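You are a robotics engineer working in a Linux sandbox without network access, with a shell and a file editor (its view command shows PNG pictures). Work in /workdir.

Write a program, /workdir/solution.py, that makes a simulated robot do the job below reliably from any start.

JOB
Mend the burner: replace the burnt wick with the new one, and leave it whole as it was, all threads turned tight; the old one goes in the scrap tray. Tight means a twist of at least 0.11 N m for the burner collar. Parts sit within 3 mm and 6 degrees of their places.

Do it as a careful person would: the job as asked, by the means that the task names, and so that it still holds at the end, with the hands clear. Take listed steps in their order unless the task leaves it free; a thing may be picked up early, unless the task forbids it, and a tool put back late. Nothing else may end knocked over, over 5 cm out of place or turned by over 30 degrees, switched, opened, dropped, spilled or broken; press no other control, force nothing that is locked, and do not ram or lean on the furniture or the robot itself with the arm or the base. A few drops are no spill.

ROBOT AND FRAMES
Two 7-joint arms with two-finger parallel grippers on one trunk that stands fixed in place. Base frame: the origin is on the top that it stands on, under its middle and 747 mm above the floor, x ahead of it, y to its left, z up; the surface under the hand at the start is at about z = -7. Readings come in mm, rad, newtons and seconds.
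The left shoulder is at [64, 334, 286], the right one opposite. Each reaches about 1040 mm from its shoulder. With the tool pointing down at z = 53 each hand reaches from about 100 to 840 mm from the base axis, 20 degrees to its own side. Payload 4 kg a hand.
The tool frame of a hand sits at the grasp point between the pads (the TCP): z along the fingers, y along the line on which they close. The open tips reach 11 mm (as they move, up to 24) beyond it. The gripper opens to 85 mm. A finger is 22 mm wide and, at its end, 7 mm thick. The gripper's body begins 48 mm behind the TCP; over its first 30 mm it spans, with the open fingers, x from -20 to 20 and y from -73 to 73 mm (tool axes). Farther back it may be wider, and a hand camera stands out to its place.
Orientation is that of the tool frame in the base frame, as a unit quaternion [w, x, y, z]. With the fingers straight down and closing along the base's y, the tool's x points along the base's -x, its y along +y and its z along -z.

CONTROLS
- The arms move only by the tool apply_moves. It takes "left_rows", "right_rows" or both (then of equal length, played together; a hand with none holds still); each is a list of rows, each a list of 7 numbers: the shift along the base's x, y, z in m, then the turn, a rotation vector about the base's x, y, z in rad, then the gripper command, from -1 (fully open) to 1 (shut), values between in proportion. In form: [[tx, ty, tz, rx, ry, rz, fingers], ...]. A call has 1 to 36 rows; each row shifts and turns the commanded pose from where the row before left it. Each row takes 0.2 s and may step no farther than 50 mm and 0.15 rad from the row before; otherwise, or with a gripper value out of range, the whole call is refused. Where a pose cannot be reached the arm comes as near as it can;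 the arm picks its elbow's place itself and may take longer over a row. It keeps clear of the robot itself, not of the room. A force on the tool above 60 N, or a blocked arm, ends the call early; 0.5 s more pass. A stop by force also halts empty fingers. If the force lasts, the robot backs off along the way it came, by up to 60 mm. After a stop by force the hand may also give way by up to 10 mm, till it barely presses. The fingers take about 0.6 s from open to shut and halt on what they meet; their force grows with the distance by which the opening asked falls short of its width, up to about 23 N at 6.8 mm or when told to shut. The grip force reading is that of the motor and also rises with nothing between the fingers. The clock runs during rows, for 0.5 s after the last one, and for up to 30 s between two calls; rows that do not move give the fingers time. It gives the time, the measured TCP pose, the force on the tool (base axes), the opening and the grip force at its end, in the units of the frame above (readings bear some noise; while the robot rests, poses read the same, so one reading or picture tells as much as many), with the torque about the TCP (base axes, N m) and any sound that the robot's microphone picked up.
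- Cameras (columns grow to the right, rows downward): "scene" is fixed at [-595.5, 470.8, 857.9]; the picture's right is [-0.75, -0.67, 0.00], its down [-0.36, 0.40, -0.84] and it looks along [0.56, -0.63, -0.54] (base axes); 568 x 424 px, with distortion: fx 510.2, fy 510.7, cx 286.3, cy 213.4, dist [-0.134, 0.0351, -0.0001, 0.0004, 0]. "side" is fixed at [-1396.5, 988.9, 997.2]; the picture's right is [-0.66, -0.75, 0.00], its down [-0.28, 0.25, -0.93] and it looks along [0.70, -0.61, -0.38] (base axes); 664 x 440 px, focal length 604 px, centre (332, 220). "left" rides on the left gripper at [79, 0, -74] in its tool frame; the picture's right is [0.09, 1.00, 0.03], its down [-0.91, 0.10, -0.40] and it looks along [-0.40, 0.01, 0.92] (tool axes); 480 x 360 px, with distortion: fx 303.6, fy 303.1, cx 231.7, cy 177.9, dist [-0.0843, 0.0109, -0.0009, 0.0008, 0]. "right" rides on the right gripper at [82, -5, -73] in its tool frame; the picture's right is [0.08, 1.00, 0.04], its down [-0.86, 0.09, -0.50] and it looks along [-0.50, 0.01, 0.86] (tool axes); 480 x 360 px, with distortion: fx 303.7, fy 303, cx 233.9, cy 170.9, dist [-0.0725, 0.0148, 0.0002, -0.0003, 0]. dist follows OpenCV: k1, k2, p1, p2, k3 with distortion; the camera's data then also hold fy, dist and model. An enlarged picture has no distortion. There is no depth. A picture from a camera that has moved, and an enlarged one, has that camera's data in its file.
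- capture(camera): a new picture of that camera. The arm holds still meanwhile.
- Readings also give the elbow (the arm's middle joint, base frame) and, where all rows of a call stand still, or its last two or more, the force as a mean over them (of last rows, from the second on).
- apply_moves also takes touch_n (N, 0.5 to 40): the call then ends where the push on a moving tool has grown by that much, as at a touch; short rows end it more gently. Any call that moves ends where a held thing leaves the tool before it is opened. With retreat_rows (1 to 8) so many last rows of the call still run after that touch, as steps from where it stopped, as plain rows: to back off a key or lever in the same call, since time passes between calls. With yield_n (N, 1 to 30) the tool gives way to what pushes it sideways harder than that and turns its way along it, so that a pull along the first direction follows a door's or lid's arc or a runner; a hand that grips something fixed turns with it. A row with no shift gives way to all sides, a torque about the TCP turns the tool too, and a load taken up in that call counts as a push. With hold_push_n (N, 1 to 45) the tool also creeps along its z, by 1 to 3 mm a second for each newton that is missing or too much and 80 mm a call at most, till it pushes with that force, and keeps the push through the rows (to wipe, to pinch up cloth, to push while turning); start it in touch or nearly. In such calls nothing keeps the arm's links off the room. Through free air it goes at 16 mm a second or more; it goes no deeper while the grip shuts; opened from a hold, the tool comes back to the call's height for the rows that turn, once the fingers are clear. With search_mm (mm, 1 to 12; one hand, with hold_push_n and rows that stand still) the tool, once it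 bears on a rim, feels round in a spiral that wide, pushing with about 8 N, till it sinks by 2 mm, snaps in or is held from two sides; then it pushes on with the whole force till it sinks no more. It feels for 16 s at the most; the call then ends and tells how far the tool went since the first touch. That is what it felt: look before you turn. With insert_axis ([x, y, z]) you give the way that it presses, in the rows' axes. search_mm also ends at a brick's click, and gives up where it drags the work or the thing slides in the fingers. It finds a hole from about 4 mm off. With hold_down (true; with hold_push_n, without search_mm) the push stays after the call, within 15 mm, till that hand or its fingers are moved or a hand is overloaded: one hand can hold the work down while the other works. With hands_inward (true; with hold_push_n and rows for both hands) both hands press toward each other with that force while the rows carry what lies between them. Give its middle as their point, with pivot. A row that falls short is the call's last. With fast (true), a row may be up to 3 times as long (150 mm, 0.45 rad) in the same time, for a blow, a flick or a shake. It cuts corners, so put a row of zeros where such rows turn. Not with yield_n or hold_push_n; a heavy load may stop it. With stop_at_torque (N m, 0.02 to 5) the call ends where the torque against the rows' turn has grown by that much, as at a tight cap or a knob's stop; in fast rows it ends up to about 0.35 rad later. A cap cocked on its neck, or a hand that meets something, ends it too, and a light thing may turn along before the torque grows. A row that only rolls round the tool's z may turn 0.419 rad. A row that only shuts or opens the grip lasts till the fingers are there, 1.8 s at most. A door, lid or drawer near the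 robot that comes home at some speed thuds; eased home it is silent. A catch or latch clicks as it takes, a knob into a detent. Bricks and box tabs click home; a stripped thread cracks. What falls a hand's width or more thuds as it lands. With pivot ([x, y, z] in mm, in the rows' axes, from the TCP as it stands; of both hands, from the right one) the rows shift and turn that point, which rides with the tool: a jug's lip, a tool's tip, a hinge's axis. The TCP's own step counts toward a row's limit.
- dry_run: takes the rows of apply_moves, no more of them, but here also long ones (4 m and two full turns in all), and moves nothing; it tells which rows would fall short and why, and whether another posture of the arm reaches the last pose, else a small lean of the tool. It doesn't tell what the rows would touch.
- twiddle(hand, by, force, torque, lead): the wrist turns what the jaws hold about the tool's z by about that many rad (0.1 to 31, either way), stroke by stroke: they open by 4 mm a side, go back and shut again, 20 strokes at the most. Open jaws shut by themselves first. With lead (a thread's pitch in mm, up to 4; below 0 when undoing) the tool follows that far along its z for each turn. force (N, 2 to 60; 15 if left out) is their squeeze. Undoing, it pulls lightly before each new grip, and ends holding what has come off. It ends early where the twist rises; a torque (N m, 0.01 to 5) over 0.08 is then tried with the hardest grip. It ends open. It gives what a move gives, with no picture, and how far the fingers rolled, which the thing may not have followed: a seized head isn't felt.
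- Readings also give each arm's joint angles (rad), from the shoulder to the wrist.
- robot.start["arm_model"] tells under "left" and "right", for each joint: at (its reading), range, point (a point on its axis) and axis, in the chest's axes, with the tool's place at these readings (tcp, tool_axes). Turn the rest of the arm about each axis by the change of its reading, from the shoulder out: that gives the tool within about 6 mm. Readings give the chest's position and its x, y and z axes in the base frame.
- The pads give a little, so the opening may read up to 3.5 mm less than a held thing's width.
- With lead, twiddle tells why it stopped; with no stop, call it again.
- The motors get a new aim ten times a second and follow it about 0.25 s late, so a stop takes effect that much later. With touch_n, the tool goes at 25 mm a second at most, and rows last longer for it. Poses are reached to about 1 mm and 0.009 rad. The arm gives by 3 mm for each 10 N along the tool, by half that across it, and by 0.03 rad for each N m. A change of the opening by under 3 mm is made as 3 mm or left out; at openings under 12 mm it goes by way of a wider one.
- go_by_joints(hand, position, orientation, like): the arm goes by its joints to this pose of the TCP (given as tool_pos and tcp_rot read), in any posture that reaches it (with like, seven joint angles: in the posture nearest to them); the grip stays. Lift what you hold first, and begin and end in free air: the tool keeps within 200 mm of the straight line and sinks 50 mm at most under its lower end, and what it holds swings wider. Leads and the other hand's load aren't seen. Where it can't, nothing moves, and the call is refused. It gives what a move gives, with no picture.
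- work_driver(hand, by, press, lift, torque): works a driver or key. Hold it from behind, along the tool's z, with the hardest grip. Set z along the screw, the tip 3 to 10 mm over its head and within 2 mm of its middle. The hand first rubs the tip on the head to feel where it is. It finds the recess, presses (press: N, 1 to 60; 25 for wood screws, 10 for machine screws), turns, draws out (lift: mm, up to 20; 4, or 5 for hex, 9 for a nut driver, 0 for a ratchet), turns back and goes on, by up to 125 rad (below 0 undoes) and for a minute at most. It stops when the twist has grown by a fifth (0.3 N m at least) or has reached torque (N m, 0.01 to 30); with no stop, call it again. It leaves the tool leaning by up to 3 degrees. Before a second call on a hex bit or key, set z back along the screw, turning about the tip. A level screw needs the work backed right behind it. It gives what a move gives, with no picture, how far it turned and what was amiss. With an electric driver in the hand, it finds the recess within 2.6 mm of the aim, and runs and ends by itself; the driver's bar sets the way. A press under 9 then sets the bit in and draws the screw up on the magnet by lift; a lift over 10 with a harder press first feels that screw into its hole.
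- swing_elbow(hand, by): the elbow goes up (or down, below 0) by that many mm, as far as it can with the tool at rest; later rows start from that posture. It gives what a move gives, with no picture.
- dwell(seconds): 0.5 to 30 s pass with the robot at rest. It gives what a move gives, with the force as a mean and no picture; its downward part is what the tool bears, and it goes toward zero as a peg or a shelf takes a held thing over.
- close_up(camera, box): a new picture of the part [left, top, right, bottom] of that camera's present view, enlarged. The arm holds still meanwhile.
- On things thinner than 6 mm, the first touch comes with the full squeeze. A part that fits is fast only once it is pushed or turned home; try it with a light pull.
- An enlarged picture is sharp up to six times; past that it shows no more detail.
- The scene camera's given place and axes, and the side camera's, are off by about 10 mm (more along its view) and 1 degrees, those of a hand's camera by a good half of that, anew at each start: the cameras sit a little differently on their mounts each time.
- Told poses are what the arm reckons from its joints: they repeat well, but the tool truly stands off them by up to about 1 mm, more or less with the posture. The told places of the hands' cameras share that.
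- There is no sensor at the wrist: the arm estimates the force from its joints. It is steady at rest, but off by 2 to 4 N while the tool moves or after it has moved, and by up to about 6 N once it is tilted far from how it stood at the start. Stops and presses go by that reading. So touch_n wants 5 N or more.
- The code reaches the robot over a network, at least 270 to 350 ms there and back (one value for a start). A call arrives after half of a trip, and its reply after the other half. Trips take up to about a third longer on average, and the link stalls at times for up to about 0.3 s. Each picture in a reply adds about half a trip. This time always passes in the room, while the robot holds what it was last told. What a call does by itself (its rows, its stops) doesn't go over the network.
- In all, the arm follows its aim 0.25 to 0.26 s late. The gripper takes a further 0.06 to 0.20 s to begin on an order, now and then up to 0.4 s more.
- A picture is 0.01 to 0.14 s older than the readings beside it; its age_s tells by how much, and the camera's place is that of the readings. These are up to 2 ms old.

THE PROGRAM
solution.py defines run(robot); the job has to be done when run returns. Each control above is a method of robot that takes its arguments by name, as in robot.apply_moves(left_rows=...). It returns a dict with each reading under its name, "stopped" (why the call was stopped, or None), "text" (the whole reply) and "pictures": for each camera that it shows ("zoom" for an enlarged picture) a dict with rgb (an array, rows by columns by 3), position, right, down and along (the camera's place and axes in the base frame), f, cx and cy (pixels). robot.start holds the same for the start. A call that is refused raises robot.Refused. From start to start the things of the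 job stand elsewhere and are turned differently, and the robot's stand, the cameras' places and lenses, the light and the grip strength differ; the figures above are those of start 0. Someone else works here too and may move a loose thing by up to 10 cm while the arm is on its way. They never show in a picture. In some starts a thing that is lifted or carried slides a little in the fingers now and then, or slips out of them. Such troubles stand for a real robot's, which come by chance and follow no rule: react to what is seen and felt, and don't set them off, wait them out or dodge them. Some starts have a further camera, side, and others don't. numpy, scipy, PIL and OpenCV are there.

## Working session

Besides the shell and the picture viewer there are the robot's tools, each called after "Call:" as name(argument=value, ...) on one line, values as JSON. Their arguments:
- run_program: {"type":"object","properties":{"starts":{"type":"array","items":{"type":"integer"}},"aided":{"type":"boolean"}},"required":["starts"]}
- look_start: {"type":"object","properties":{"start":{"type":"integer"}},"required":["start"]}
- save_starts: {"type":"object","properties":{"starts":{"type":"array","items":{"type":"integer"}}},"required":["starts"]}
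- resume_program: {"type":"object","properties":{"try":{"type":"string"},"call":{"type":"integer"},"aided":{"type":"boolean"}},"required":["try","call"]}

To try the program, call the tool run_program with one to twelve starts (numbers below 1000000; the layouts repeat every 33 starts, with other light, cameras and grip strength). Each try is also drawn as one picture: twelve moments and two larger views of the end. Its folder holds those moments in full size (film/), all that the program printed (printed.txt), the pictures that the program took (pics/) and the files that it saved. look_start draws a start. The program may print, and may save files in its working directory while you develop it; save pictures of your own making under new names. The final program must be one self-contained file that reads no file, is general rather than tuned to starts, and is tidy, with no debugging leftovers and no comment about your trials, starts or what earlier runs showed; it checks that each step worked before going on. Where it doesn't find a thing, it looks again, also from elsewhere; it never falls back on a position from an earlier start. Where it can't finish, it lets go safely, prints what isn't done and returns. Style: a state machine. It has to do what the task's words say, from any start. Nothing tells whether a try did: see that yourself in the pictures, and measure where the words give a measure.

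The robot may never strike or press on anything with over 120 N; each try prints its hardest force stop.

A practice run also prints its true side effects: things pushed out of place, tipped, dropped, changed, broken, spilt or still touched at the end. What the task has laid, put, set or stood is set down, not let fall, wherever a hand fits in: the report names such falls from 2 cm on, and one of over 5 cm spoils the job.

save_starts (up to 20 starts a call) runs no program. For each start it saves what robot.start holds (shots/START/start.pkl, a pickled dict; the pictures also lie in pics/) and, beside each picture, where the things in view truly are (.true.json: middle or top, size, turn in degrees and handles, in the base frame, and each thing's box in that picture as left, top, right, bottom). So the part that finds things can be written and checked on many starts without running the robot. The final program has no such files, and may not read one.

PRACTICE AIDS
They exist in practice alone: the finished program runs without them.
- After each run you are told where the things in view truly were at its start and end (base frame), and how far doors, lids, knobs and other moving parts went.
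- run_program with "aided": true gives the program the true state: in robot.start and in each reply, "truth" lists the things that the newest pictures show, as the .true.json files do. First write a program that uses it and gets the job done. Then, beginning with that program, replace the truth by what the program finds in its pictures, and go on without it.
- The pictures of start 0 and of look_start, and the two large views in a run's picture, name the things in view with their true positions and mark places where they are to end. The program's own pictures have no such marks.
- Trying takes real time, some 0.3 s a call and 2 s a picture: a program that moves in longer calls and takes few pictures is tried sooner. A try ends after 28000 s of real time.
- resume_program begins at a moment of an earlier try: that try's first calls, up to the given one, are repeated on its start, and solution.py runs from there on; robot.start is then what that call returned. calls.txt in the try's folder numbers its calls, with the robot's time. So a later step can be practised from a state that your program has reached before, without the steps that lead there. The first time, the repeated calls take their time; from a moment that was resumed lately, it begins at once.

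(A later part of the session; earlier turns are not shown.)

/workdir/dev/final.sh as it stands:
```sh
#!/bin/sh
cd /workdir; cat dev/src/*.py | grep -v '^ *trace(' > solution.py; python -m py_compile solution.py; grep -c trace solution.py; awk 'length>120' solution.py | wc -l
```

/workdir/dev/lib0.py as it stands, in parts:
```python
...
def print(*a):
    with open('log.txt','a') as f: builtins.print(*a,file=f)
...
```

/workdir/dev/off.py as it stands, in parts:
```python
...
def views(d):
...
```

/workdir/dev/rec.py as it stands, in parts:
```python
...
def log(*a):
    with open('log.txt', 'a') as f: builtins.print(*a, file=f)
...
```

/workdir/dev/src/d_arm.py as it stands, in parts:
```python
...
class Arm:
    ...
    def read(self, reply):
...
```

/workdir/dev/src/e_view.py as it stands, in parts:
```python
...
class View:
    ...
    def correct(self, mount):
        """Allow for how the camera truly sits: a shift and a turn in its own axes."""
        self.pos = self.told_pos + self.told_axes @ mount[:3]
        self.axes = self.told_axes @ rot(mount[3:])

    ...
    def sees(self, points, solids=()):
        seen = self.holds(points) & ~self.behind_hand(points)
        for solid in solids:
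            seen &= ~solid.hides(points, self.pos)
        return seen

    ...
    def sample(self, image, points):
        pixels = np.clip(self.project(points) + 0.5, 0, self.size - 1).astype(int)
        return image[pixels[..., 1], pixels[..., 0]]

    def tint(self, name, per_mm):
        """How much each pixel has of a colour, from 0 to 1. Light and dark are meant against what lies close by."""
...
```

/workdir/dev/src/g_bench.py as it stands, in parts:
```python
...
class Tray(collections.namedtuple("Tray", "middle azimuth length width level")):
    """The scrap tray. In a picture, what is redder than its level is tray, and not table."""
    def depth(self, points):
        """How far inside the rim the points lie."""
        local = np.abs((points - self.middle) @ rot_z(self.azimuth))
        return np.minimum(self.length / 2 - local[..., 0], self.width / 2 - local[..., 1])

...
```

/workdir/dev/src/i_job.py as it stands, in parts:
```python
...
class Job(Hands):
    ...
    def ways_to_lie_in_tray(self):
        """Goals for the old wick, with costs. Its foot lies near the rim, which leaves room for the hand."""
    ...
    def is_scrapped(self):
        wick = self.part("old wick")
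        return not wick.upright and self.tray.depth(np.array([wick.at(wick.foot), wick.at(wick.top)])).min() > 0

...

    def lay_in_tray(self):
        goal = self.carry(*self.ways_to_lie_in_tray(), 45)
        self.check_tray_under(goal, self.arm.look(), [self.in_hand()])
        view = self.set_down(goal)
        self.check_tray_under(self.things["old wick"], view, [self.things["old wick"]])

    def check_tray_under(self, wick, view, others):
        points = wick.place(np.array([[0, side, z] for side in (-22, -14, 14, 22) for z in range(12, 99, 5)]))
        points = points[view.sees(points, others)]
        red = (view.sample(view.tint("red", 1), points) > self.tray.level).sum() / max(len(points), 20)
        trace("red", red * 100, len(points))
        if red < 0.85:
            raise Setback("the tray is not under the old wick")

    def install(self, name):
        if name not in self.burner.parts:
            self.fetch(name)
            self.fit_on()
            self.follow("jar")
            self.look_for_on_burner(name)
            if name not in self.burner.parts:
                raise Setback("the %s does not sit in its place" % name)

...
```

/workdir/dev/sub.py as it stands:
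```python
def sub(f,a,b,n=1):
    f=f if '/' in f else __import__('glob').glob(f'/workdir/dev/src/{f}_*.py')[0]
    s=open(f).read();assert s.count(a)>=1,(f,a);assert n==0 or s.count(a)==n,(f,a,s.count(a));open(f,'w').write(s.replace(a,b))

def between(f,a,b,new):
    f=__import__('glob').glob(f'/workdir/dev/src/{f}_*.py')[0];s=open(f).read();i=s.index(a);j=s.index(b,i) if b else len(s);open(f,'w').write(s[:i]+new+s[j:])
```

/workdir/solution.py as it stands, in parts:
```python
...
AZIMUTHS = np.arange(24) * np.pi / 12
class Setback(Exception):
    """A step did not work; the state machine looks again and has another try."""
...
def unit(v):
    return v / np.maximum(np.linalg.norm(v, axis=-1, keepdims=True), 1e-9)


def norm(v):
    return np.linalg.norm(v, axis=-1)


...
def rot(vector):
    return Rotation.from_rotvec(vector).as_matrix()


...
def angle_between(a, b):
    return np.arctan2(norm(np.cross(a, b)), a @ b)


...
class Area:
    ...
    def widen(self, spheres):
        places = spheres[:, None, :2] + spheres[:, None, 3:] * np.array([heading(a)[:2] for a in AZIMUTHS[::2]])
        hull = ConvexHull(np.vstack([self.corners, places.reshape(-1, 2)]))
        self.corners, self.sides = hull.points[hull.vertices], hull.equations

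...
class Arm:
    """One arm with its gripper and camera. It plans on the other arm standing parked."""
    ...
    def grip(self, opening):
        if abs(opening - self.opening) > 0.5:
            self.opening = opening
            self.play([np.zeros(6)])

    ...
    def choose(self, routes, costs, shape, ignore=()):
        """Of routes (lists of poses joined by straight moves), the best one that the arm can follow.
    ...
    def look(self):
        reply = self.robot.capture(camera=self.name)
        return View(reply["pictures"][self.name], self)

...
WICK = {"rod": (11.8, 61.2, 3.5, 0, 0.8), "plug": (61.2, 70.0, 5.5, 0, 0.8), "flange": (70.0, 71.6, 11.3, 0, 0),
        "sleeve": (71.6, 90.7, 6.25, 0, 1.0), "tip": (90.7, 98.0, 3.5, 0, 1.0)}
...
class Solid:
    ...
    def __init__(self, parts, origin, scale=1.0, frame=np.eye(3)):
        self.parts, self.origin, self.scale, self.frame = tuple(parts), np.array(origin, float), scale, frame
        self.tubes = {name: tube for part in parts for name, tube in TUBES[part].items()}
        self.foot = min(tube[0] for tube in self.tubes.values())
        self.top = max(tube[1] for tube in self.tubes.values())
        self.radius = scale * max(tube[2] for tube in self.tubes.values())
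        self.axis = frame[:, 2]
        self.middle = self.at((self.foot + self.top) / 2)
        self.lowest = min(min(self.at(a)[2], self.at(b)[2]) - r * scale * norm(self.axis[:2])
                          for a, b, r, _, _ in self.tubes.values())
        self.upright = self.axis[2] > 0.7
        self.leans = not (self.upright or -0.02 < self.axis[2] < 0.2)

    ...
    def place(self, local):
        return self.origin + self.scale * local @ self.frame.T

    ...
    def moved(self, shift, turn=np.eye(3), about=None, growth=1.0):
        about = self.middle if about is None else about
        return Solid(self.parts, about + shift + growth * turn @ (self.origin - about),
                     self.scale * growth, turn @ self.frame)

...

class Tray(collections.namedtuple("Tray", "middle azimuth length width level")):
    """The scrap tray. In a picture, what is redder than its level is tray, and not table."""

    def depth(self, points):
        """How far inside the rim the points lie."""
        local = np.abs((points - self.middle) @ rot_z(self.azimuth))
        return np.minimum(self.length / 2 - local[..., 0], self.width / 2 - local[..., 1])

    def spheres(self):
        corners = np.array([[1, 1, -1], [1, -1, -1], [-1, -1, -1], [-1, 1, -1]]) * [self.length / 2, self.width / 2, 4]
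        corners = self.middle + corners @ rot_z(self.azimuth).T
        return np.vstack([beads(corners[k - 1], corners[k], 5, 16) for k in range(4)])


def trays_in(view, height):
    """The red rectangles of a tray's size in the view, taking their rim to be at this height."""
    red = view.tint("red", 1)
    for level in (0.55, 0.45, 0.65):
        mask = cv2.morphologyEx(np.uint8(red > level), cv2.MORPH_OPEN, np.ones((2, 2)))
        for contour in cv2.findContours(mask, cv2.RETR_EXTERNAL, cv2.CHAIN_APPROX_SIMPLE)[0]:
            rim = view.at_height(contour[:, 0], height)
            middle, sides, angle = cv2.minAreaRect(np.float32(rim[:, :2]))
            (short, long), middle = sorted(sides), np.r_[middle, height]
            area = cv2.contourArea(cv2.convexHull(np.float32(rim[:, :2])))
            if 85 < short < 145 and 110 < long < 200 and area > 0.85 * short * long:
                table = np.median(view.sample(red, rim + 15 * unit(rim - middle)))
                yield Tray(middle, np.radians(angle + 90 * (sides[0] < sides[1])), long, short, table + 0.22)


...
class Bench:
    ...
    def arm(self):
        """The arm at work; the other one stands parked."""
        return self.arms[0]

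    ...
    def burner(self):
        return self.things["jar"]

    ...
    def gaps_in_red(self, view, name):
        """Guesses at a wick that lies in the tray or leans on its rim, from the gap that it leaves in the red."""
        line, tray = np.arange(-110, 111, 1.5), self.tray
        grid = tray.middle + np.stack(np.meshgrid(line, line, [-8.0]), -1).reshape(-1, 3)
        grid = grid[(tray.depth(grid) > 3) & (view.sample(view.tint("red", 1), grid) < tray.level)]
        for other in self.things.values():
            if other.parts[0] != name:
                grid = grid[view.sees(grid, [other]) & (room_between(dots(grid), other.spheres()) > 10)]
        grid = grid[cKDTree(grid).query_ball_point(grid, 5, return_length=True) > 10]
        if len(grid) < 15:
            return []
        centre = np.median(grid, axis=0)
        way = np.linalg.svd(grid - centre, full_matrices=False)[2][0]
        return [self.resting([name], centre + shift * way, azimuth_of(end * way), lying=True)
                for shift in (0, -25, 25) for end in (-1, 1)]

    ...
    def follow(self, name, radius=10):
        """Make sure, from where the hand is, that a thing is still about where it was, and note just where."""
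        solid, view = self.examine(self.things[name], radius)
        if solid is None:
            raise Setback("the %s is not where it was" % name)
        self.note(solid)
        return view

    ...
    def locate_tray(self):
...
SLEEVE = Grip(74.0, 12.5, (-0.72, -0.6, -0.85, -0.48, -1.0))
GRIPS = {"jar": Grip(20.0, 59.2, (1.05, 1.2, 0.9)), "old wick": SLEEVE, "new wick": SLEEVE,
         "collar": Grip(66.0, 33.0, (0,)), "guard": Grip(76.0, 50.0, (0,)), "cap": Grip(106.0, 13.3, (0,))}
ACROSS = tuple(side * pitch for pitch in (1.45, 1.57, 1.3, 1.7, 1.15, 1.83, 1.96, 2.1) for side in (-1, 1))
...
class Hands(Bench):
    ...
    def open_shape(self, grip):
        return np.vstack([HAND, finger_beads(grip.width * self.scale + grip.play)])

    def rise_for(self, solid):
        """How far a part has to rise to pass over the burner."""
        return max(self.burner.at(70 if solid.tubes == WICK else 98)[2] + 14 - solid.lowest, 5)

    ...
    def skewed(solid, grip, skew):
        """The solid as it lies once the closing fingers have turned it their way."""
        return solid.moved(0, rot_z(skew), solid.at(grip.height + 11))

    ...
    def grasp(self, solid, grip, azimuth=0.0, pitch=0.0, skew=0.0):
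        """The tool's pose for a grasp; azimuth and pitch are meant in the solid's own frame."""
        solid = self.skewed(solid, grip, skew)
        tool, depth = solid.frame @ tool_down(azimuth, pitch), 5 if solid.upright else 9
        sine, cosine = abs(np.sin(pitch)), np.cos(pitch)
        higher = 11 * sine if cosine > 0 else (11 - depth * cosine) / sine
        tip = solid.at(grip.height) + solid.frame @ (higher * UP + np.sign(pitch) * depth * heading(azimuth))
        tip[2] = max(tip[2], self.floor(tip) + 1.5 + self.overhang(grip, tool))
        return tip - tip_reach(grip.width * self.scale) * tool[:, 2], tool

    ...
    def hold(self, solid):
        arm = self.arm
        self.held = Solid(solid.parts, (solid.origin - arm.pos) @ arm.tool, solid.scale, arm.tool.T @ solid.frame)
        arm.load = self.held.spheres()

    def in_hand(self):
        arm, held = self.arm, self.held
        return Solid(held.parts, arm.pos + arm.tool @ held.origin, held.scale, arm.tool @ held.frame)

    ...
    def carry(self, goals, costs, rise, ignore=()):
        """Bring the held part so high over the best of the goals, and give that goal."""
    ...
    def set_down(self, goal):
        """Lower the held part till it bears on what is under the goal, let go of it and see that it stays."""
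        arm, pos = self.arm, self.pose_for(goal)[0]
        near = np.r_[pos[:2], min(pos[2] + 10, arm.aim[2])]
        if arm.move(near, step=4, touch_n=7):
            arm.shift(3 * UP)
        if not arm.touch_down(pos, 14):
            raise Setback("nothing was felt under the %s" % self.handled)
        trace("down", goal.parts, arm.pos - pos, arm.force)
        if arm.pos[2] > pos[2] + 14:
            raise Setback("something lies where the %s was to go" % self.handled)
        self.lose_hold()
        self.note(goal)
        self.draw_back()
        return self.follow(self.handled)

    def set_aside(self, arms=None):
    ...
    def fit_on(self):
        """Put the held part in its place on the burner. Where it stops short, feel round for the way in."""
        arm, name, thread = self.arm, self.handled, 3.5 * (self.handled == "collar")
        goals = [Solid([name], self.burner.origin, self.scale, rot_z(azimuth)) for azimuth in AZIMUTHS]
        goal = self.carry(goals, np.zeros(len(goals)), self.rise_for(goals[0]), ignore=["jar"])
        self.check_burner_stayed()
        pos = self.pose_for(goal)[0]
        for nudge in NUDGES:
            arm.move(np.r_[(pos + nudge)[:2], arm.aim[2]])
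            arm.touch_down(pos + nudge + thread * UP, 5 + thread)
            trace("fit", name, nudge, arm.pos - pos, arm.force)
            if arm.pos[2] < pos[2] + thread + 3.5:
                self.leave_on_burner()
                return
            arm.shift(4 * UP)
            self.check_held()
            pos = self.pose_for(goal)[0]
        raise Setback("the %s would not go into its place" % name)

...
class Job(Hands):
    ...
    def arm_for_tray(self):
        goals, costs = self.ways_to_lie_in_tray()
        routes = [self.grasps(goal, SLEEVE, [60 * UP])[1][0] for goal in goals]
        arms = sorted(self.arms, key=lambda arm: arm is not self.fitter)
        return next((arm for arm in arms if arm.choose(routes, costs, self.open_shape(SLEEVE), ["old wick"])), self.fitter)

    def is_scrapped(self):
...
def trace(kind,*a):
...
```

View /workdir/pics/m1.png

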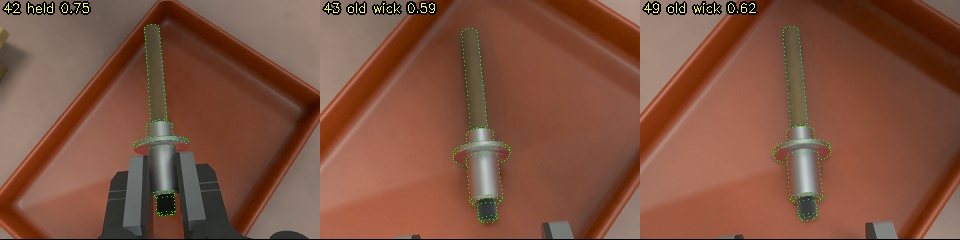

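```bash
cd /workdir && sed -n 60,120p dev/off.py | cut -c1-240; cat > /tmp/red.py <<'E'
exec(open('/workdir/dev/off.py').read())
import re
for d in sorted(glob.glob('/workdir/runs/03[578]_start*')):
    L=open(d+'/log.txt').read()
    ns=[int(x) for x in re.findall(r'#(\d+) +red',L)][:2]
    if not ns: continue
    ss=sorted(glob.glob(d+'/s*.pkl'),key=lambda f:int(f.split('/s')[-1][:-4]));S=[pickle.load(open(f,'rb')) for f in ss if int(f.split('/s')[-1][:-4])<=ns[0]][-1]
    tray=Tray(*S['tray']);V={v.n:v for v in views(d) if v.n in ns}
    out=[]
    for n in ns:
        v=V[n];v.correct([a[1] for a in S['arms'] if a[0]==v.hand][0])
        line=np.arange(-130,131,3.);g=np.r_[tray.middle[:2],S['table']+3]+np.stack(np.meshgrid(line,line,[0.]),-1).reshape(-1,3)
        g=g[v.sees(g)];r=v.sample(v.tint('red',1),g);dep=tray.depth(g)
        ins=r[dep>15];o=r[dep<-35]
        out.append('in %.2f %.2f out %s'%(np.percentile(ins,25),np.median(ins),'%.2f'%np.median(o) if len(o)>20 else '-'))
    print(d[-11:],'level %.2f'%tray.level,out)
E
timeout 550 python /tmp/red.py
```

```text
    for f in F:
        v=f['view']=V[f['call']];v.pos,v.axes=f['pos'],f['axes'];f['solid']=Solid(*f['solid']);f['guess']=f['guess'] and Solid(*f['guess']);f['run']=d
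    return {f['pic']:f for f in F}
def job_at(d,n,upto=None):
    """the Job as saved at the STATE of call n (arm readings as of call upto), without a robot"""
    import types
    C=pickle.load(open(d+'/record.pkl','rb'));S=pickle.load(open(f'{d}/s{n:03d}.pkl','rb'));last={}
    for c in C[:(upto or n)+1]:
        if isinstance(c[2],dict): last.update(c[2])
    start=C[0][2]
    for p in start['pictures'].values(): p['rgb']=np.zeros((360,480,3),'uint8')
    job=Job(types.SimpleNamespace(start=start,Refused=KeyError));r=job.room;A={a.name:a for a in job.arms}
    job.arms=[A[a[0]] for a in S['arms']]
    for m,a in zip(job.arms,S['arms']):
        _,m.mount,m.calibrated,m.aim,m.aim_tool,m.opening,m.load=a;m.read(last)
    vars(job).update(S['plain']);vars(job).update({k:A[v] for k,v in S['armrefs'].items()})
    vars(job.top).update(S['top']);vars(r.indoors).update(S['indoors']);r.table=S['table'];r.set_points(S['points']);r.unseen=S['unseen'].astype(float)
    for t in S['things'].values(): job.note(Solid(*t))
    job.held=S['held'] and Solid(*S['held']);job.tray=S['tray'] and Tray(*S['tray']);return job
def why(job,shape,pos,tool,ignore=()):
    """which obstacle is nearest to the hand in this pose"""
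    r=job.room;s=carried(shape,pos[None],tool[None])[0]
    o={'table/unseen':s[:,2]-r.table-r.unseen_height(s)-s[:,3],'wall':r.indoors.depth(s)-s[:,3],'points':r.tree.query(s[:,:3])[0]-s[:,3],'mast':room_between(s,MAST)}
    o.update({k:room_between(s,v) for k,v in r.solids.items() if k not in('left','right',*job.arm.own,*ignore)})
    k=min(o,key=lambda k:o[k].min());i=o[k].argmin()
    return '%s %.0f'%(k,o[k].min())+(' %s'%r.points[r.tree.query(s[i,:3])[1]].round() if k=='points' else '')+' bead%s'%shape[i].round().astype(int).tolist()
def states(d,name=''): return [int(l.split()[0][1:]) for l in open(d+'/log.txt') if 'STATE '+name in l]
def plan_map(job,k=0.5,box=(-250,650,-800,450)):
    r=job.room;H,W=int((box[1]-box[0])*k),int((box[3]-box[2])*k)
    G=np.stack(np.meshgrid(box[1]-np.arange(H)/k,box[3]-np.arange(W)/k,[0.],indexing='ij'),-1)[:,:,0]
    im=np.zeros((H,W,3),np.uint8);u=r.unseen_height(G);im[u>10]=(45,45,45);im[u>100]=(90,0,90);im[r.indoors.depth(G)<0]=(110,60,0)
    px=lambda p:(int((box[3]-p[1])*k),int((box[1]-p[0])*k))
    for p in job.bare: cv2.circle(im,px(p),1,(0,70,0),-1)
    P=r.points[np.argsort(r.points[:,2])];col=cv2.applyColorMap((np.sqrt(np.clip(P[:,2]+10,0,330)/330)*255).astype('uint8')[:,None],cv2.COLORMAP_TURBO)[:,0,::-1]
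    for p,c in zip(P,col): cv2.circle(im,px(p),1,c.tolist(),-1)
    for s in np.vstack([MAST]+[v for n,v in r.solids.items()]):
        if s[2]<200: cv2.circle(im,px(s),int(s[3]*k),(200,200,200),1)
    cv2.polylines(im,[np.array([px(c) for c in job.top.corners])],True,(0,160,160));return im
/035_start0 level 0.40 ['in 0.65 0.69 out 0.17', 'in 0.75 0.78 out -']
/035_start1 level 0.32 ['in 0.55 0.64 out 0.09', 'in 0.57 0.60 out -']
035_start10 level 0.39 ['in 0.63 0.72 out 0.12', 'in 0.78 0.82 out -']
035_start13 level 0.58 ['in 0.72 0.80 out 0.37', 'in 0.68 0.71 out -']
035_start14 level 0.51 ['in 0.78 0.86 out 0.28', 'in 0.63 0.67 out -']
035_start16 level 0.31 ['in 0.65 0.72 out 0.08', 'in 0.78 0.83 out -']
035_start22 level 0.45 ['in 0.62 0.66 out 0.23', 'in 0.53 0.56 out -']
035_start23 level 0.37 ['in 0.69 0.74 out 0.14', 'in 0.69 0.73 out -']
035_start24 level 0.40 ['in 0.66 0.72 out 0.16', 'in 0.73 0.77 out -']
035_start27 level 0.61 ['in 0.69 0.75 out 0.39', 'in 0.82 0.87 out -']
/035_start3 level 0.54 ['in 0.60 0.65 out 0.32', 'in 0.78 0.83 out -']
/035_start8 level 0.35 ['in 0.59 0.63 out 0.12', 'in 0.68 0.72 out -']
037_start37 level 0.51 ['in 0.67 0.70 out 0.28', 'in 0.61 0.64 out -']
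037_start39 level 0.55 ['in 0.61 0.66 out 0.33', 'in 0.68 0.73 out -']
037_start42 level 0.42 ['in 0.77 0.82 out 0.19', 'in 0.72 0.75 out -']
037_start44 level 0.22 ['in 0.50 0.53 out 0.00', 'in 0.53 0.56 out -']
037_start45 level 0.42 ['in 0.64 0.68 out 0.19', 'in 0.83 0.88 out -']
037_start48 level 0.42 ['in 0.60 0.65 out 0.20', 'in 0.46 0.49 out -']
037_start51 level 0.62 ['in 0.58 0.66 out 0.40', 'in 0.74 0.81 out -']
037_start52 level 0.30 ['in 0.56 0.64 out 0.06', 'in 0.82 0.95 out -']
037_start59 level 0.35 ['in 0.67 0.72 out 0.13', 'in 0.65 0.69 out -']
037_start63 level 0.42 ['in 0.69 0.74 out 0.20', 'in 0.66 0.70 out -']
037_start65 level 0.38 ['in 0.68 0.72 out 0.16', 'in 0.61 0.65 out -']
038_start44 level 0.22 ['in 0.50 0.52 out 0.00', 'in 0.52 0.55 out -']
038_start48 level 0.42 ['in 0.60 0.66 out 0.20', 'in 0.47 0.49 out -']
038_start52 level 0.30 ['in 0.58 0.61 out 0.07', 'in 0.76 0.81 out -']
038_start64 level 0.31 ['in 0.59 0.64 out 0.07', 'in 0.62 0.65 out -']
038_start68 level 0.45 ['in 0.53 0.55 out 0.21', 'in 0.46 0.50 out -']
038_start70 level 0.46 ['in 0.71 0.74 out 0.24', 'in 0.64 0.67 out -']
038_start71 level 0.35 ['in 0.68 0.77 out 0.12', 'in 0.84 0.89 out -']
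038_start73 level 0.49 ['in 0.54 0.59 out 0.26', 'in 0.75 0.79 out -']
038_start75 level 0.36 ['in 0.55 0.58 out 0.13', 'in 0.69 0.72 out -']
038_start78 level 0.68 ['in 0.73 0.78 out 0.46', 'in 0.59 0.61 out -']
038_start84 level 0.61 ['in 0.84 0.97 out 0.39', 'in 0.77 0.85 out -']
038_start92 level 0.41 ['in 0.45 0.50 out 0.19', 'in 0.65 0.73 out -']
```

```bash
cd /workdir/dev && cp -r src ../bak/src038 && cat > /tmp/e1.py <<'E'
from sub import *
sub('g','''class Tray(collections.namedtuple("Tray", "middle azimuth length width level")):
    """The scrap tray. In a picture, what is redder than its level is tray, and not table."""
''','''class Tray(collections.namedtuple("Tray", "middle azimuth length width table_red")):
    """The red scrap tray, and how red the table round it is."""
''')
sub('g','''                table = np.median(view.sample(red, rim + 15 * unit(rim - middle)))
                yield Tray(middle, np.radians(angle + 90 * (sides[0] < sides[1])), long, short, table + 0.22)
''','''                table_red = np.median(view.sample(red, rim + 15 * unit(rim - middle)))
                yield Tray(middle, np.radians(angle + 90 * (sides[0] < sides[1])), long, short, table_red)
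''')
sub('g','< tray.level)]','< tray.table_red + 0.22)]')
between('i','    def lay_in_tray(self):','    def install(self, name):','''    def lay_in_tray(self):
        goal = self.carry(*self.ways_to_lie_in_tray(), 45)
        self.check_tray_under(goal)
        self.set_down(goal)
        self.locate_tray()
        if not self.is_scrapped():
            raise Setback("the old wick does not lie in the tray")

    def check_tray_under(self, wick):
        view = self.arm.look()
        points = wick.place(np.array([[0, side, z] for side in (-22, -14, 14, 22) for z in range(12, 99, 5)]))
        points = points[view.sees(points, [self.in_hand()])]
        red = view.sample(view.tint("red", 1), points) > self.tray.table_red + 0.11
        trace("red", red.sum(), len(points))
        if red.sum() < 0.85 * max(len(points), 20):
            raise Setback("the tray is not under the old wick")

''')
sub('h','        return self.follow(self.handled)\n','        self.follow(self.handled)\n')
sub('h','''        solid = self.skewed(solid, grip, skew)
        self.hold(solid.moved(0, rot(solid.axis * (azimuth - np.pi * (pitch > 0)))))
''','''        solid = self.skewed(solid, grip, skew)
        if solid.tubes == WICK or not solid.upright:
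            solid = solid.moved(0, rot(solid.axis * (azimuth - np.pi * (pitch > 0))))
        self.hold(solid)
''')
sub('h','''        goal = self.carry(goals, np.zeros(len(goals)), self.rise_for(goals[0]), ignore=["jar"])
''','''        not_as_it_was = (AZIMUTHS > 0) & (name in ("guard", "cap"))
        goal = self.carry(goals, 2.0 * not_as_it_was, self.rise_for(goals[0]), ignore=["jar"])
''')
E
PYTHONPATH=. python /tmp/e1.py; cat sub.py; grep -n "tubes == WICK\|is WICK\|is not WICK" src/*.py | wc -l; ./final.sh; awk 'length>120{print NR": "$0}' ../solution.py; grep -n "def install" -B4 src/i_job.py | head -20
```

```text
def sub(f,a,b,n=1):
    f=f if '/' in f else __import__('glob').glob(f'/workdir/dev/src/{f}_*.py')[0]
    s=open(f).read();assert s.count(a)>=1,(f,a);assert n==0 or s.count(a)==n,(f,a,s.count(a));open(f,'w').write(s.replace(a,b))

def between(f,a,b,new):
    f=__import__('glob').glob(f'/workdir/dev/src/{f}_*.py')[0];s=open(f).read();i=s.index(a);j=s.index(b,i) if b else len(s);open(f,'w').write(s[:i]+new+s[j:])
12
0
6
435:         hops = [q for a, b in zip(path, path[1:]) for q in np.linspace(a, b, int(np.abs(b - a)[:6].max() / 0.8) + 2)[1:]]
925: VIEWS_ALL_ROUND = [(190, 0, 0, -2.1), (190, 0, 0, 0), (190, 0, 0, 2.1), (95, 0, 0, 2.1), (95, 0, 0, 0), (95, 0, 0, -2.1),
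1265:         self.top.widen(np.array([[*self.burner.origin, 40], [*self.things["new wick"].middle, 20], [*self.tray.middle, 55]]))
1415:             options = [(np.pi * (pitch > 0) + roll, pitch, skew) for pitch in grip.pitches for roll, skew in grip.slants]
1937:         grips = [GRIPS[name]._replace(pitches=(0, 0.35, -0.35, 0.7, -0.7) if solid.upright else ACROSS + SLEEVE.pitches)]
1983:         return next((arm for arm in arms if arm.choose(routes, costs, self.open_shape(SLEEVE), ["old wick"])), self.fitter)
335-        trace("red", red.sum(), len(points))
336-        if red.sum() < 0.85 * max(len(points), 20):
337-            raise Setback("the tray is not under the old wick")
338-
339:    def install(self, name):
```

```bash
cd /workdir/dev && cat > /tmp/e2.py <<'E'
from sub import *
import re,glob
sub('d','''        hops = [q for a, b in zip(path, path[1:]) for q in np.linspace(a, b, int(np.abs(b - a)[:6].max() / 0.8) + 2)[1:]]
''','''        hops = [q for a, b in zip(path, path[1:])
                for q in np.linspace(a, b, int(np.abs(b - a)[:6].max() / 0.8) + 2)[1:]]
''')
between('g','VIEWS_ALL_ROUND = ','\n\nclass Tray','''VIEWS_ALL_ROUND = [(190, 0, 0, -2.1), (190, 0, 0, 0), (190, 0, 0, 2.1),
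                   (95, 0, 0, 2.1), (95, 0, 0, 0), (95, 0, 0, -2.1),
                   (140, 70, 0, -1), (140, -70, 0, -1), (140, 0, 0.4, 1), (140, 0, -0.4, 1.8)]
''')
sub('g','''        self.top.widen(np.array([[*self.burner.origin, 40], [*self.things["new wick"].middle, 20], [*self.tray.middle, 55]]))
''','''        self.top.widen(np.array([[*self.burner.origin, 40], [*self.things["new wick"].middle, 20],
                                 [*self.tray.middle, 55]]))
''')
sub('h','''            options = [(np.pi * (pitch > 0) + roll, pitch, skew) for pitch in grip.pitches for roll, skew in grip.slants]
''','''            options = [(np.pi * (pitch > 0) + roll, pitch, skew)
                       for pitch in grip.pitches for roll, skew in grip.slants]
''')
sub('i','''        grips = [GRIPS[name]._replace(pitches=(0, 0.35, -0.35, 0.7, -0.7) if solid.upright else ACROSS + SLEEVE.pitches)]
''','''        pitches = (0, 0.35, -0.35, 0.7, -0.7) if solid.upright else ACROSS + SLEEVE.pitches
        grips = [GRIPS[name]._replace(pitches=pitches)]
''')
sub('i','''        arms = sorted(self.arms, key=lambda arm: arm is not self.fitter)
        return next((arm for arm in arms if arm.choose(routes, costs, self.open_shape(SLEEVE), ["old wick"])), self.fitter)
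''','''        for arm in sorted(self.arms, key=lambda arm: arm is not self.fitter):
            if arm.choose(routes, costs, self.open_shape(SLEEVE), ["old wick"]):
                return arm
        return self.fitter
''')
for f in glob.glob('src/*.py'):
    s=open(f).read();open(f,'w').write(re.sub(r'(\w+)\.tubes == WICK',r'\1.is_wick',s))
sub('f','''        self.foot = min(tube[0] for tube in self.tubes.values())
''','''        self.is_wick = self.tubes == WICK
        self.foot = min(tube[0] for tube in self.tubes.values())
''')
E
PYTHONPATH=. python /tmp/e2.py; ./final.sh; cd ..; python - <<'E'
import ast,re,collections
s=open('solution.py').read();t=ast.parse(s)
names=[n.name for n in ast.walk(t) if isinstance(n,(ast.FunctionDef,ast.ClassDef))]
names+=[x.attr for n in ast.walk(t) if isinstance(n,ast.Assign) for tt in n.targets for x in ast.walk(tt) if isinstance(x,ast.Attribute)]
names+=[x.id for n in t.body if isinstance(n,ast.Assign) for tt in n.targets for x in ast.walk(tt) if isinstance(x,ast.Name)]
loads=collections.Counter([n.id for n in ast.walk(t) if isinstance(n,ast.Name) and isinstance(n.ctx,ast.Load)]+[n.attr for n in ast.walk(t) if isinstance(n,ast.Attribute) and isinstance(n.ctx,ast.Load)])
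print('unused',{n for n in names if not loads[n]})
al=collections.Counter([n.attr for n in ast.walk(t) if isinstance(n,ast.Attribute) and isinstance(n.ctx,ast.Load)])
print('unused attrs',{x.attr for n in ast.walk(t) if isinstance(n,ast.Assign) for tt in n.targets for x in ast.walk(tt) if isinstance(x,ast.Attribute) and not al[x.attr]})
for f in ast.walk(t):
    if isinstance(f,ast.FunctionDef):
        st={n.id for n in ast.walk(f) if isinstance(n,ast.Name) and isinstance(n.ctx,ast.Store)}|{a.arg for a in f.args.args}
        ld={n.id for n in ast.walk(f) if isinstance(n,ast.Name) and isinstance(n.ctx,ast.Load)}
        if st-ld-{'_','self'}: print(f.name,st-ld)
E
```

```text
0
0
unused {'swing', 'torque'}
unused attrs {'torque', 'force', 'radius'}
```

```bash
cd /workdir/dev && grep -n "def swing\|def angle_between\|self.force\|self.torque\|self.radius\|is_wick = " src/*.py; grep -n "\.radius\|swing(" *.py | cut -c1-120 | grep -v '^res.py' | head
```

```text
src/a_head.py:81:def angle_between(a, b):
src/a_head.py:85:def swing(a, b):
src/d_arm.py:35:        self.force = np.array(reply[self.name + "_contact_force"], float)
src/d_arm.py:36:        self.torque = np.array(reply[self.name + "_ft_torque"], float)
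src/f_solid.py:33:        self.is_wick = self.tubes == WICK
src/f_solid.py:36:        self.radius = scale * max(tube[2] for tube in self.tubes.values())
```

```bash
cd /workdir/dev && cat > /tmp/e3.py <<'E'
from sub import *
between('a','def angle_between(a, b):','def tool_down','')
between('d','        self.force = np.array','        self.room.solids[self.name] =','')
between('f','        self.radius = scale','        self.axis = frame','')
open('trace.py','a').write('''def angle_between(a,b): return np.arctan2(norm(np.cross(a,b)),a@b)
Arm.force=property(lambda s:np.array(s.reply[s.name+'_contact_force'],float));Arm.torque=property(lambda s:np.array(s.reply[s.name+'_ft_torque'],float))
''')
open('off.py','a').write('''def angle_between(a,b): return np.arctan2(norm(np.cross(a,b)),a@b)
''')
E
PYTHONPATH=. python /tmp/e3.py; ./final.sh; wc ../solution.py; cp ../solution.py ../bak/final_v1.py; python -c "
for n in range(100,133): print(n,n%33,end='; ')"
```

```text
0
0
  2090  11908 101929 ../solution.py
100 1; 101 2; 102 3; 103 4; 104 5; 105 6; 106 7; 107 8; 108 9; 109 10; 110 11; 111 12; 112 13; 113 14; 114 15; 115 16; 116 17; 117 18; 118 19; 119 20; 120 21; 121 22; 122 23; 123 24; 124 25; 125 26; 126 27; 127 28; 128 29; 129 30; 130 31; 131 32; 132 0; 
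```

Call:
run_program(starts=[100,101,102,103,104,105,106,107,108,109,110,111])

```text
start 100: the program ran to its end; ended at 1149 s after 513 calls; force stops 0; side effects: none; picture: runs/039_start100/film.png
truly, at the start (base frame, mm): burner jar middle [34.0, -145.0, 27.0], turned -67.0 degrees; new wick middle [209.0, -226.0, 0.0], turned -173.0 degrees; wind guard middle [34.0, -145.0, 68.0], turned -67.0 degrees; snuffer cap middle [34.0, -145.0, 91.0], turned -67.0 degrees; scrap tray top [244.0, -29.0, -4.0], turned -95.0 degrees; leaflet middle [463.0, -185.0, 127.0], turned -81.0 degrees; scrap tray middle [244.0, -29.0, 5.0], turned -95.0 degrees; wick stand middle [261.0, -419.0, 13.0], turned -34.0 degrees; rubber pad middle [367.0, 147.0, 7.0], turned -120.0 degrees; wooden block middle [367.0, 147.0, -3.0], turned -120.0 degrees
truly, at the end (base frame, mm): burner jar middle [34.0, -147.0, 27.0], turned -68.0 degrees; new wick middle [34.0, -146.0, 48.0], turned -65.0 degrees; wind guard middle [35.0, -146.0, 68.0], turned -67.0 degrees; snuffer cap middle [34.0, -147.0, 91.0], turned -66.0 degrees; burner collar middle [34.0, -147.0, 61.0], turned -157.0 degrees; burnt wick middle [243.0, -16.0, 5.0], turned 4.0 degrees; scrap tray top [244.0, -29.0, -4.0], turned -95.0 degrees
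The burner is mended and the burnt wick lies in the scrap tray.

start 101: the program ran to its end; ended at 1135 s after 532 calls; force stops 0; side effects: none; picture: runs/039_start101/film.png
truly, at the start (base frame, mm): burner jar middle [563.0, -587.0, 27.0], turned -58.0 degrees; new wick middle [455.0, -500.0, 2.0], turned -172.0 degrees; wind guard middle [563.0, -587.0, 66.0], turned -58.0 degrees; snuffer cap middle [563.0, -587.0, 87.0], turned -58.0 degrees; burner collar middle [563.0, -587.0, 59.0], turned -58.0 degrees; burnt wick middle [563.0, -587.0, 47.0], turned -58.0 degrees; scrap tray top [411.0, -346.0, -2.0], turned -46.0 degrees; thumb nut middle [357.0, -23.0, 19.0], turned -34.0 degrees; mould carton middle [518.0, 96.0, 28.0], turned -56.0 degrees; rubber pad middle [415.0, -105.0, 10.0], turned -28.0 degrees; wooden block middle [415.0, -105.0, 0.0], turned -28.0 degrees; thumb nut middle [315.0, 5.0, 19.0], turned -34.0 degrees; scrap tray middle [411.0, -346.0, 7.0], turned -46.0 degrees; guide pin middle [280.0, 29.0, 19.0], turned -34.0 degrees; pin block middle [302.0, 14.0, 2.0], turned -34.0 degrees; guide pin middle [245.0, 53.0, 19.0], turned -34.0 degrees
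truly, at the end (base frame, mm): burner jar middle [564.0, -587.0, 27.0], turned -56.0 degrees; new wick middle [564.0, -588.0, 47.0], turned 71.0 degrees; wind guard middle [564.0, -588.0, 66.0], turned -58.0 degrees; snuffer cap middle [564.0, -588.0, 87.0], turned -52.0 degrees; burner collar middle [564.0, -587.0, 59.0], turned -37.0 degrees; burnt wick middle [401.0, -336.0, 7.0], turned 40.0 degrees; scrap tray top [411.0, -346.0, -2.0], turned -46.0 degrees
The burner is mended and the burnt wick lies in the scrap tray.

start 102: the program ran to its end; ended at 1391 s after 659 calls; force stops 0; side effects: none; picture: runs/039_start102/film.png
truly, at the start (base frame, mm): burner jar middle [166.0, -105.0, 30.0], turned -179.0 degrees; new wick middle [73.0, -181.0, 2.0], turned 2.0 degrees; wind guard middle [166.0, -105.0, 72.0], turned -179.0 degrees; snuffer cap middle [166.0, -105.0, 96.0], turned -179.0 degrees; burner collar middle [166.0, -105.0, 64.0], turned -179.0 degrees; scrap tray top [182.0, 90.0, -3.0], turned -77.0 degrees; leaflet middle [501.0, -12.0, 117.0], turned -100.0 degrees
truly, at the end (base frame, mm): burner jar middle [158.0, -102.0, 30.0], turned 4.0 degrees; new wick middle [276.0, -92.0, 2.0], turned 150.0 degrees; wind guard middle [29.0, -149.0, 16.0], turned -179.0 degrees; snuffer cap middle [133.0, -200.0, 17.0], turned 151.0 degrees; burner collar middle [158.0, -102.0, 69.0], turned -55.0 degrees; burnt wick middle [158.0, -102.0, 51.0], turned 3.0 degrees; scrap tray top [182.0, 90.0, -3.0], turned -77.0 degrees
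Not done: take collar off, and all that follows (the collar does not come off the jar).

start 103: the program ran to its end; ended at 1139 s after 524 calls; force stops 0; side effects: none; picture: runs/039_start103/film.png
truly, at the start (base frame, mm): burner jar middle [199.0, -562.0, 28.0], turned -77.0 degrees; new wick middle [312.0, -647.0, 3.0], turned 168.0 degrees; wind guard middle [199.0, -562.0, 66.0], turned -77.0 degrees; snuffer cap middle [199.0, -562.0, 87.0], turned -77.0 degrees; burner collar middle [199.0, -562.0, 59.0], turned -77.0 degrees; burnt wick middle [199.0, -562.0, 47.0], turned -77.0 degrees; scrap tray top [315.0, -404.0, -2.0], turned -83.0 degrees; mould carton middle [631.0, -124.0, 30.0], turned -105.0 degrees; leaflet middle [534.0, 237.0, 129.0], turned -78.0 degrees; guide pin middle [326.0, 6.0, 20.0], turned -100.0 degrees; guide pin middle [334.0, 48.0, 20.0], turned -100.0 degrees; thumb nut middle [318.0, -36.0, 19.0], turned -100.0 degrees; rubber pad middle [383.0, -174.0, 10.0], turned -78.0 degrees; pin block middle [321.0, -20.0, 3.0], turned -100.0 degrees; thumb nut middle [309.0, -86.0, 19.0], turned -100.0 degrees; wooden block middle [383.0, -174.0, 1.0], turned -78.0 degrees
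truly, at the end (base frame, mm): burner jar middle [198.0, -561.0, 28.0], turned -76.0 degrees; new wick middle [198.0, -561.0, 47.0], turned 172.0 degrees; wind guard middle [197.0, -561.0, 66.0], turned -77.0 degrees; snuffer cap middle [197.0, -561.0, 87.0], turned -77.0 degrees; burner collar middle [198.0, -561.0, 59.0], turned -168.0 degrees; burnt wick middle [313.0, -389.0, 7.0], turned 4.0 degrees; scrap tray top [315.0, -404.0, -2.0], turned -83.0 degrees
The burner is mended and the burnt wick lies in the scrap tray.

start 104: the program ran to its end; ended at 1165 s after 520 calls; force stops 0; side effects: none; picture: runs/039_start104/film.png
truly, at the start (base frame, mm): burner jar middle [547.0, -640.0, 34.0], turned -38.0 degrees; new wick middle [457.0, -585.0, 7.0], turned 93.0 degrees; wind guard middle [547.0, -640.0, 75.0], turned -38.0 degrees; snuffer cap middle [547.0, -640.0, 98.0], turned -38.0 degrees; burner collar middle [547.0, -640.0, 67.0], turned -38.0 degrees; scrap tray top [444.0, -368.0, 3.0], turned -44.0 degrees; scrap tray middle [444.0, -368.0, 12.0], turned -44.0 degrees; rubber pad middle [395.0, -136.0, 14.0], turned -48.0 degrees; thumb nut middle [316.0, -41.0, 22.0], turned -19.0 degrees; wooden block middle [395.0, -136.0, 4.0], turned -48.0 degrees; mould carton middle [621.0, 42.0, 43.0], turned -49.0 degrees; thumb nut middle [271.0, -25.0, 22.0], turned -19.0 degrees; leaflet middle [723.0, -525.0, 125.0], turned -45.0 degrees; pin block middle [257.0, -20.0, 6.0], turned -19.0 degrees
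truly, at the end (base frame, mm): burner jar middle [547.0, -640.0, 34.0], turned -37.0 degrees; new wick middle [547.0, -641.0, 55.0], turned 58.0 degrees; wind guard middle [547.0, -641.0, 75.0], turned -38.0 degrees; snuffer cap middle [547.0, -640.0, 98.0], turned -39.0 degrees; burner collar middle [547.0, -640.0, 67.0], turned -161.0 degrees; burnt wick middle [440.0, -355.0, 12.0], turned 10.0 degrees; scrap tray top [444.0, -368.0, 3.0], turned -44.0 degrees
The burner is mended and the burnt wick lies in the scrap tray.

start 105: the program ran to its end; ended at 1107 s after 523 calls; force stops 0; side effects: none; picture: runs/039_start105/film.png
truly, at the start (base frame, mm): burner jar middle [440.0, -729.0, 31.0], turned -105.0 degrees; new wick middle [361.0, -555.0, 6.0], turned 98.0 degrees; wind guard middle [440.0, -729.0, 70.0], turned -105.0 degrees; snuffer cap middle [440.0, -729.0, 91.0], turned -105.0 degrees; burner collar middle [440.0, -729.0, 63.0], turned -105.0 degrees; burnt wick middle [440.0, -729.0, 50.0], turned -105.0 degrees; scrap tray top [412.0, -372.0, 2.0], turned -56.0 degrees; thumb nut middle [362.0, -36.0, 21.0], turned -69.0 degrees; mould carton middle [586.0, -10.0, 32.0], turned -94.0 degrees; thumb nut middle [346.0, 7.0, 21.0], turned -69.0 degrees; rubber pad middle [398.0, -144.0, 12.0], turned -56.0 degrees; wooden block middle [398.0, -144.0, 3.0], turned -56.0 degrees; guide pin middle [332.0, 43.0, 20.0], turned -69.0 degrees; pin block middle [340.0, 21.0, 5.0], turned -69.0 degrees; guide pin middle [318.0, 79.0, 20.0], turned -69.0 degrees; scrap tray middle [412.0, -372.0, 11.0], turned -56.0 degrees
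truly, at the end (base frame, mm): burner jar middle [440.0, -730.0, 31.0], turned -105.0 degrees; new wick middle [440.0, -730.0, 50.0], turned 52.0 degrees; wind guard middle [440.0, -730.0, 70.0], turned -105.0 degrees; snuffer cap middle [440.0, -730.0, 91.0], turned -105.0 degrees; burner collar middle [440.0, -730.0, 63.0], turned -82.0 degrees; burnt wick middle [403.0, -358.0, 10.0], turned 17.0 degrees; scrap tray top [412.0, -371.0, 2.0], turned -56.0 degrees
The burner is mended and the burnt wick lies in the scrap tray.

start 106: the program ran to its end; ended at 1023 s after 464 calls; force stops 0; side effects: none; picture: runs/039_start106/film.png
truly, at the start (base frame, mm): burner jar middle [181.0, -129.0, 30.0], turned -91.0 degrees; new wick middle [176.0, 0.0, 4.0], turned 30.0 degrees; wind guard middle [181.0, -129.0, 70.0], turned -91.0 degrees; snuffer cap middle [181.0, -129.0, 92.0], turned -91.0 degrees; burner collar middle [181.0, -129.0, 63.0], turned -91.0 degrees; burnt wick middle [181.0, -129.0, 50.0], turned -91.0 degrees; scrap tray top [203.0, 139.0, -1.0], turned -81.0 degrees; leaflet middle [387.0, 93.0, 122.0], turned -82.0 degrees; wick stand middle [246.0, -252.0, 15.0], turned -75.0 degrees
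truly, at the end (base frame, mm): burner jar middle [181.0, -130.0, 30.0], turned -92.0 degrees; new wick middle [181.0, -130.0, 50.0], turned -43.0 degrees; wind guard middle [181.0, -130.0, 70.0], turned -91.0 degrees; snuffer cap middle [181.0, -129.0, 92.0], turned -91.0 degrees; burner collar middle [181.0, -130.0, 63.0], turned -160.0 degrees; burnt wick middle [200.0, 153.0, 8.0], turned 14.0 degrees; scrap tray top [203.0, 139.0, -1.0], turned -81.0 degrees
The burner is mended and the burnt wick lies in the scrap tray.

start 107: the program ran to its end; ended at 1058 s after 502 calls; force stops 0; side effects: none; picture: runs/039_start107/film.png
truly, at the start (base frame, mm): burner jar middle [67.0, -106.0, 29.0], turned -132.0 degrees; new wick middle [273.0, -85.0, 4.0], turned 40.0 degrees; wind guard middle [67.0, -106.0, 69.0], turned -132.0 degrees; snuffer cap middle [67.0, -106.0, 90.0], turned -132.0 degrees; burnt wick middle [67.0, -106.0, 49.0], turned -132.0 degrees; scrap tray top [230.0, 162.0, -1.0], turned -87.0 degrees; leaflet middle [427.0, -68.0, 128.0], turned -83.0 degrees; wick stand middle [217.0, -283.0, 15.0], turned -71.0 degrees
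truly, at the end (base frame, mm): burner jar middle [66.0, -107.0, 29.0], turned -132.0 degrees; new wick middle [67.0, -106.0, 49.0], turned -90.0 degrees; wind guard middle [67.0, -107.0, 69.0], turned -132.0 degrees; snuffer cap middle [67.0, -106.0, 90.0], turned -132.0 degrees; burner collar middle [66.0, -107.0, 61.0], turned 146.0 degrees; burnt wick middle [231.0, 176.0, 8.0], turned -4.0 degrees; scrap tray top [230.0, 162.0, -1.0], turned -87.0 degrees
The burner is mended and the burnt wick lies in the scrap tray.

start 108: the program ran to its end; ended at 1370 s after 624 calls; force stops 0; side effects: none; picture: runs/039_start108/film.png
truly, at the start (base frame, mm): burner jar middle [259.0, -298.0, 29.0], turned -63.0 degrees; new wick middle [144.0, -392.0, 5.0], turned 122.0 degrees; wind guard middle [259.0, -298.0, 67.0], turned -63.0 degrees; snuffer cap middle [259.0, -298.0, 88.0], turned -63.0 degrees; burnt wick middle [259.0, -298.0, 48.0], turned -63.0 degrees; scrap tray top [266.0, -14.0, 0.0], turned -96.0 degrees; leaflet middle [500.0, -148.0, 133.0], turned -96.0 degrees; wick stand middle [286.0, -485.0, 16.0], turned -55.0 degrees; scrap tray middle [266.0, -14.0, 9.0], turned -96.0 degrees; rubber pad middle [370.0, 178.0, 11.0], turned -86.0 degrees
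truly, at the end (base frame, mm): burner jar middle [258.0, -298.0, 29.0], turned -62.0 degrees; new wick middle [258.0, -298.0, 48.0], turned 129.0 degrees; wind guard middle [258.0, -298.0, 67.0], turned -64.0 degrees; snuffer cap middle [258.0, -298.0, 88.0], turned -64.0 degrees; burner collar middle [258.0, -298.0, 60.0], turned -161.0 degrees; burnt wick middle [269.0, -1.0, 9.0], turned 169.0 degrees; scrap tray top [266.0, -14.0, 0.0], turned -96.0 degrees
The burner is mended and the burnt wick lies in the scrap tray.

start 109: the program ran to its end; ended at 1129 s after 514 calls; force stops 0; side effects: none; picture: runs/039_start109/film.png
truly, at the start (base frame, mm): burner jar middle [267.0, -93.0, 35.0], turned -69.0 degrees; new wick middle [161.0, -57.0, 8.0], turned 82.0 degrees; wind guard middle [267.0, -93.0, 78.0], turned -69.0 degrees; snuffer cap middle [267.0, -93.0, 101.0], turned -69.0 degrees; burner collar middle [267.0, -93.0, 70.0], turned -69.0 degrees; burnt wick middle [267.0, -93.0, 57.0], turned -69.0 degrees; scrap tray top [189.0, 168.0, 3.0], turned -73.0 degrees; leaflet middle [397.0, 143.0, 136.0], turned -74.0 degrees; wick stand middle [207.0, -268.0, 20.0], turned -28.0 degrees
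truly, at the end (base frame, mm): burner jar middle [267.0, -92.0, 35.0], turned -67.0 degrees; new wick middle [267.0, -92.0, 57.0], turned 61.0 degrees; wind guard middle [267.0, -92.0, 78.0], turned -69.0 degrees; snuffer cap middle [267.0, -92.0, 101.0], turned -69.0 degrees; burner collar middle [267.0, -92.0, 70.0], turned -122.0 degrees; burnt wick middle [187.0, 183.0, 12.0], turned -160.0 degrees; scrap tray top [189.0, 168.0, 3.0], turned -73.0 degrees
The burner is mended and the burnt wick lies in the scrap tray.

start 110: the program ran to its end; ended at 1519 s after 697 calls; force stops 0; side effects: none; picture: runs/039_start110/film.png
truly, at the start (base frame, mm): burner jar middle [214.0, -378.0, 29.0], turned 5.0 degrees; new wick middle [345.0, -276.0, 5.0], turned -125.0 degrees; wind guard middle [214.0, -378.0, 65.0], turned 5.0 degrees; snuffer cap middle [214.0, -378.0, 85.0], turned 5.0 degrees; burnt wick middle [214.0, -378.0, 47.0], turned 5.0 degrees; scrap tray top [262.0, -136.0, 1.0], turned -67.0 degrees; leaflet middle [513.0, -178.0, 125.0], turned -79.0 degrees; wick stand middle [251.0, -572.0, 16.0], turned -129.0 degrees; rubber pad middle [325.0, 105.0, 12.0], turned -78.0 degrees; wooden block middle [325.0, 105.0, 3.0], turned -78.0 degrees; mould carton middle [544.0, 201.0, 30.0], turned -83.0 degrees; thumb nut middle [357.0, 190.0, 20.0], turned -50.0 degrees; scrap tray middle [262.0, -136.0, 9.0], turned -67.0 degrees
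truly, at the end (base frame, mm): burner jar middle [215.0, -379.0, 29.0], turned 6.0 degrees; new wick middle [215.0, -379.0, 47.0], turned 102.0 degrees; wind guard middle [215.0, -379.0, 65.0], turned 7.0 degrees; snuffer cap middle [215.0, -379.0, 85.0], turned 5.0 degrees; burner collar middle [215.0, -379.0, 58.0], turned 175.0 degrees; burnt wick middle [274.0, -145.0, 9.0], turned 73.0 degrees; scrap tray top [262.0, -136.0, 1.0], turned -67.0 degrees
The burner is mended and the burnt wick lies in the scrap tray.

start 111: the program ran to its end; ended at 1067 s after 491 calls; force stops 0; side effects: none; picture: runs/039_start111/film.png
truly, at the start (base frame, mm): burner jar middle [141.0, 41.0, 29.0], turned -129.0 degrees; new wick middle [38.0, -216.0, 3.0], turned -173.0 degrees; wind guard middle [141.0, 41.0, 68.0], turned -129.0 degrees; snuffer cap middle [141.0, 41.0, 90.0], turned -129.0 degrees; burnt wick middle [141.0, 41.0, 48.0], turned -129.0 degrees; scrap tray top [170.0, -104.0, -2.0], turned 4.0 degrees; leaflet middle [371.0, 77.0, 122.0], turned -87.0 degrees; mould carton middle [575.0, 475.0, 57.0], turned -48.0 degrees; rubber pad middle [342.0, 392.0, 9.0], turned -87.0 degrees; wooden block middle [342.0, 392.0, 0.0], turned -87.0 degrees; wick stand middle [218.0, -253.0, 15.0], turned 105.0 degrees; thumb nut middle [336.0, 493.0, 18.0], turned -122.0 degrees; thumb nut middle [360.0, 532.0, 18.0], turned -122.0 degrees; pin block middle [368.0, 545.0, 2.0], turned -122.0 degrees
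truly, at the end (base frame, mm): burner jar middle [141.0, 41.0, 29.0], turned -128.0 degrees; new wick middle [141.0, 42.0, 48.0], turned -162.0 degrees; wind guard middle [141.0, 42.0, 68.0], turned -129.0 degrees; snuffer cap middle [141.0, 42.0, 90.0], turned -129.0 degrees; burner collar middle [141.0, 41.0, 61.0], turned -147.0 degrees; burnt wick middle [162.0, -115.0, 7.0], turned 138.0 degrees; scrap tray top [170.0, -104.0, -2.0], turned 4.0 degrees
The burner is mended and the burnt wick lies in the scrap tray.
```

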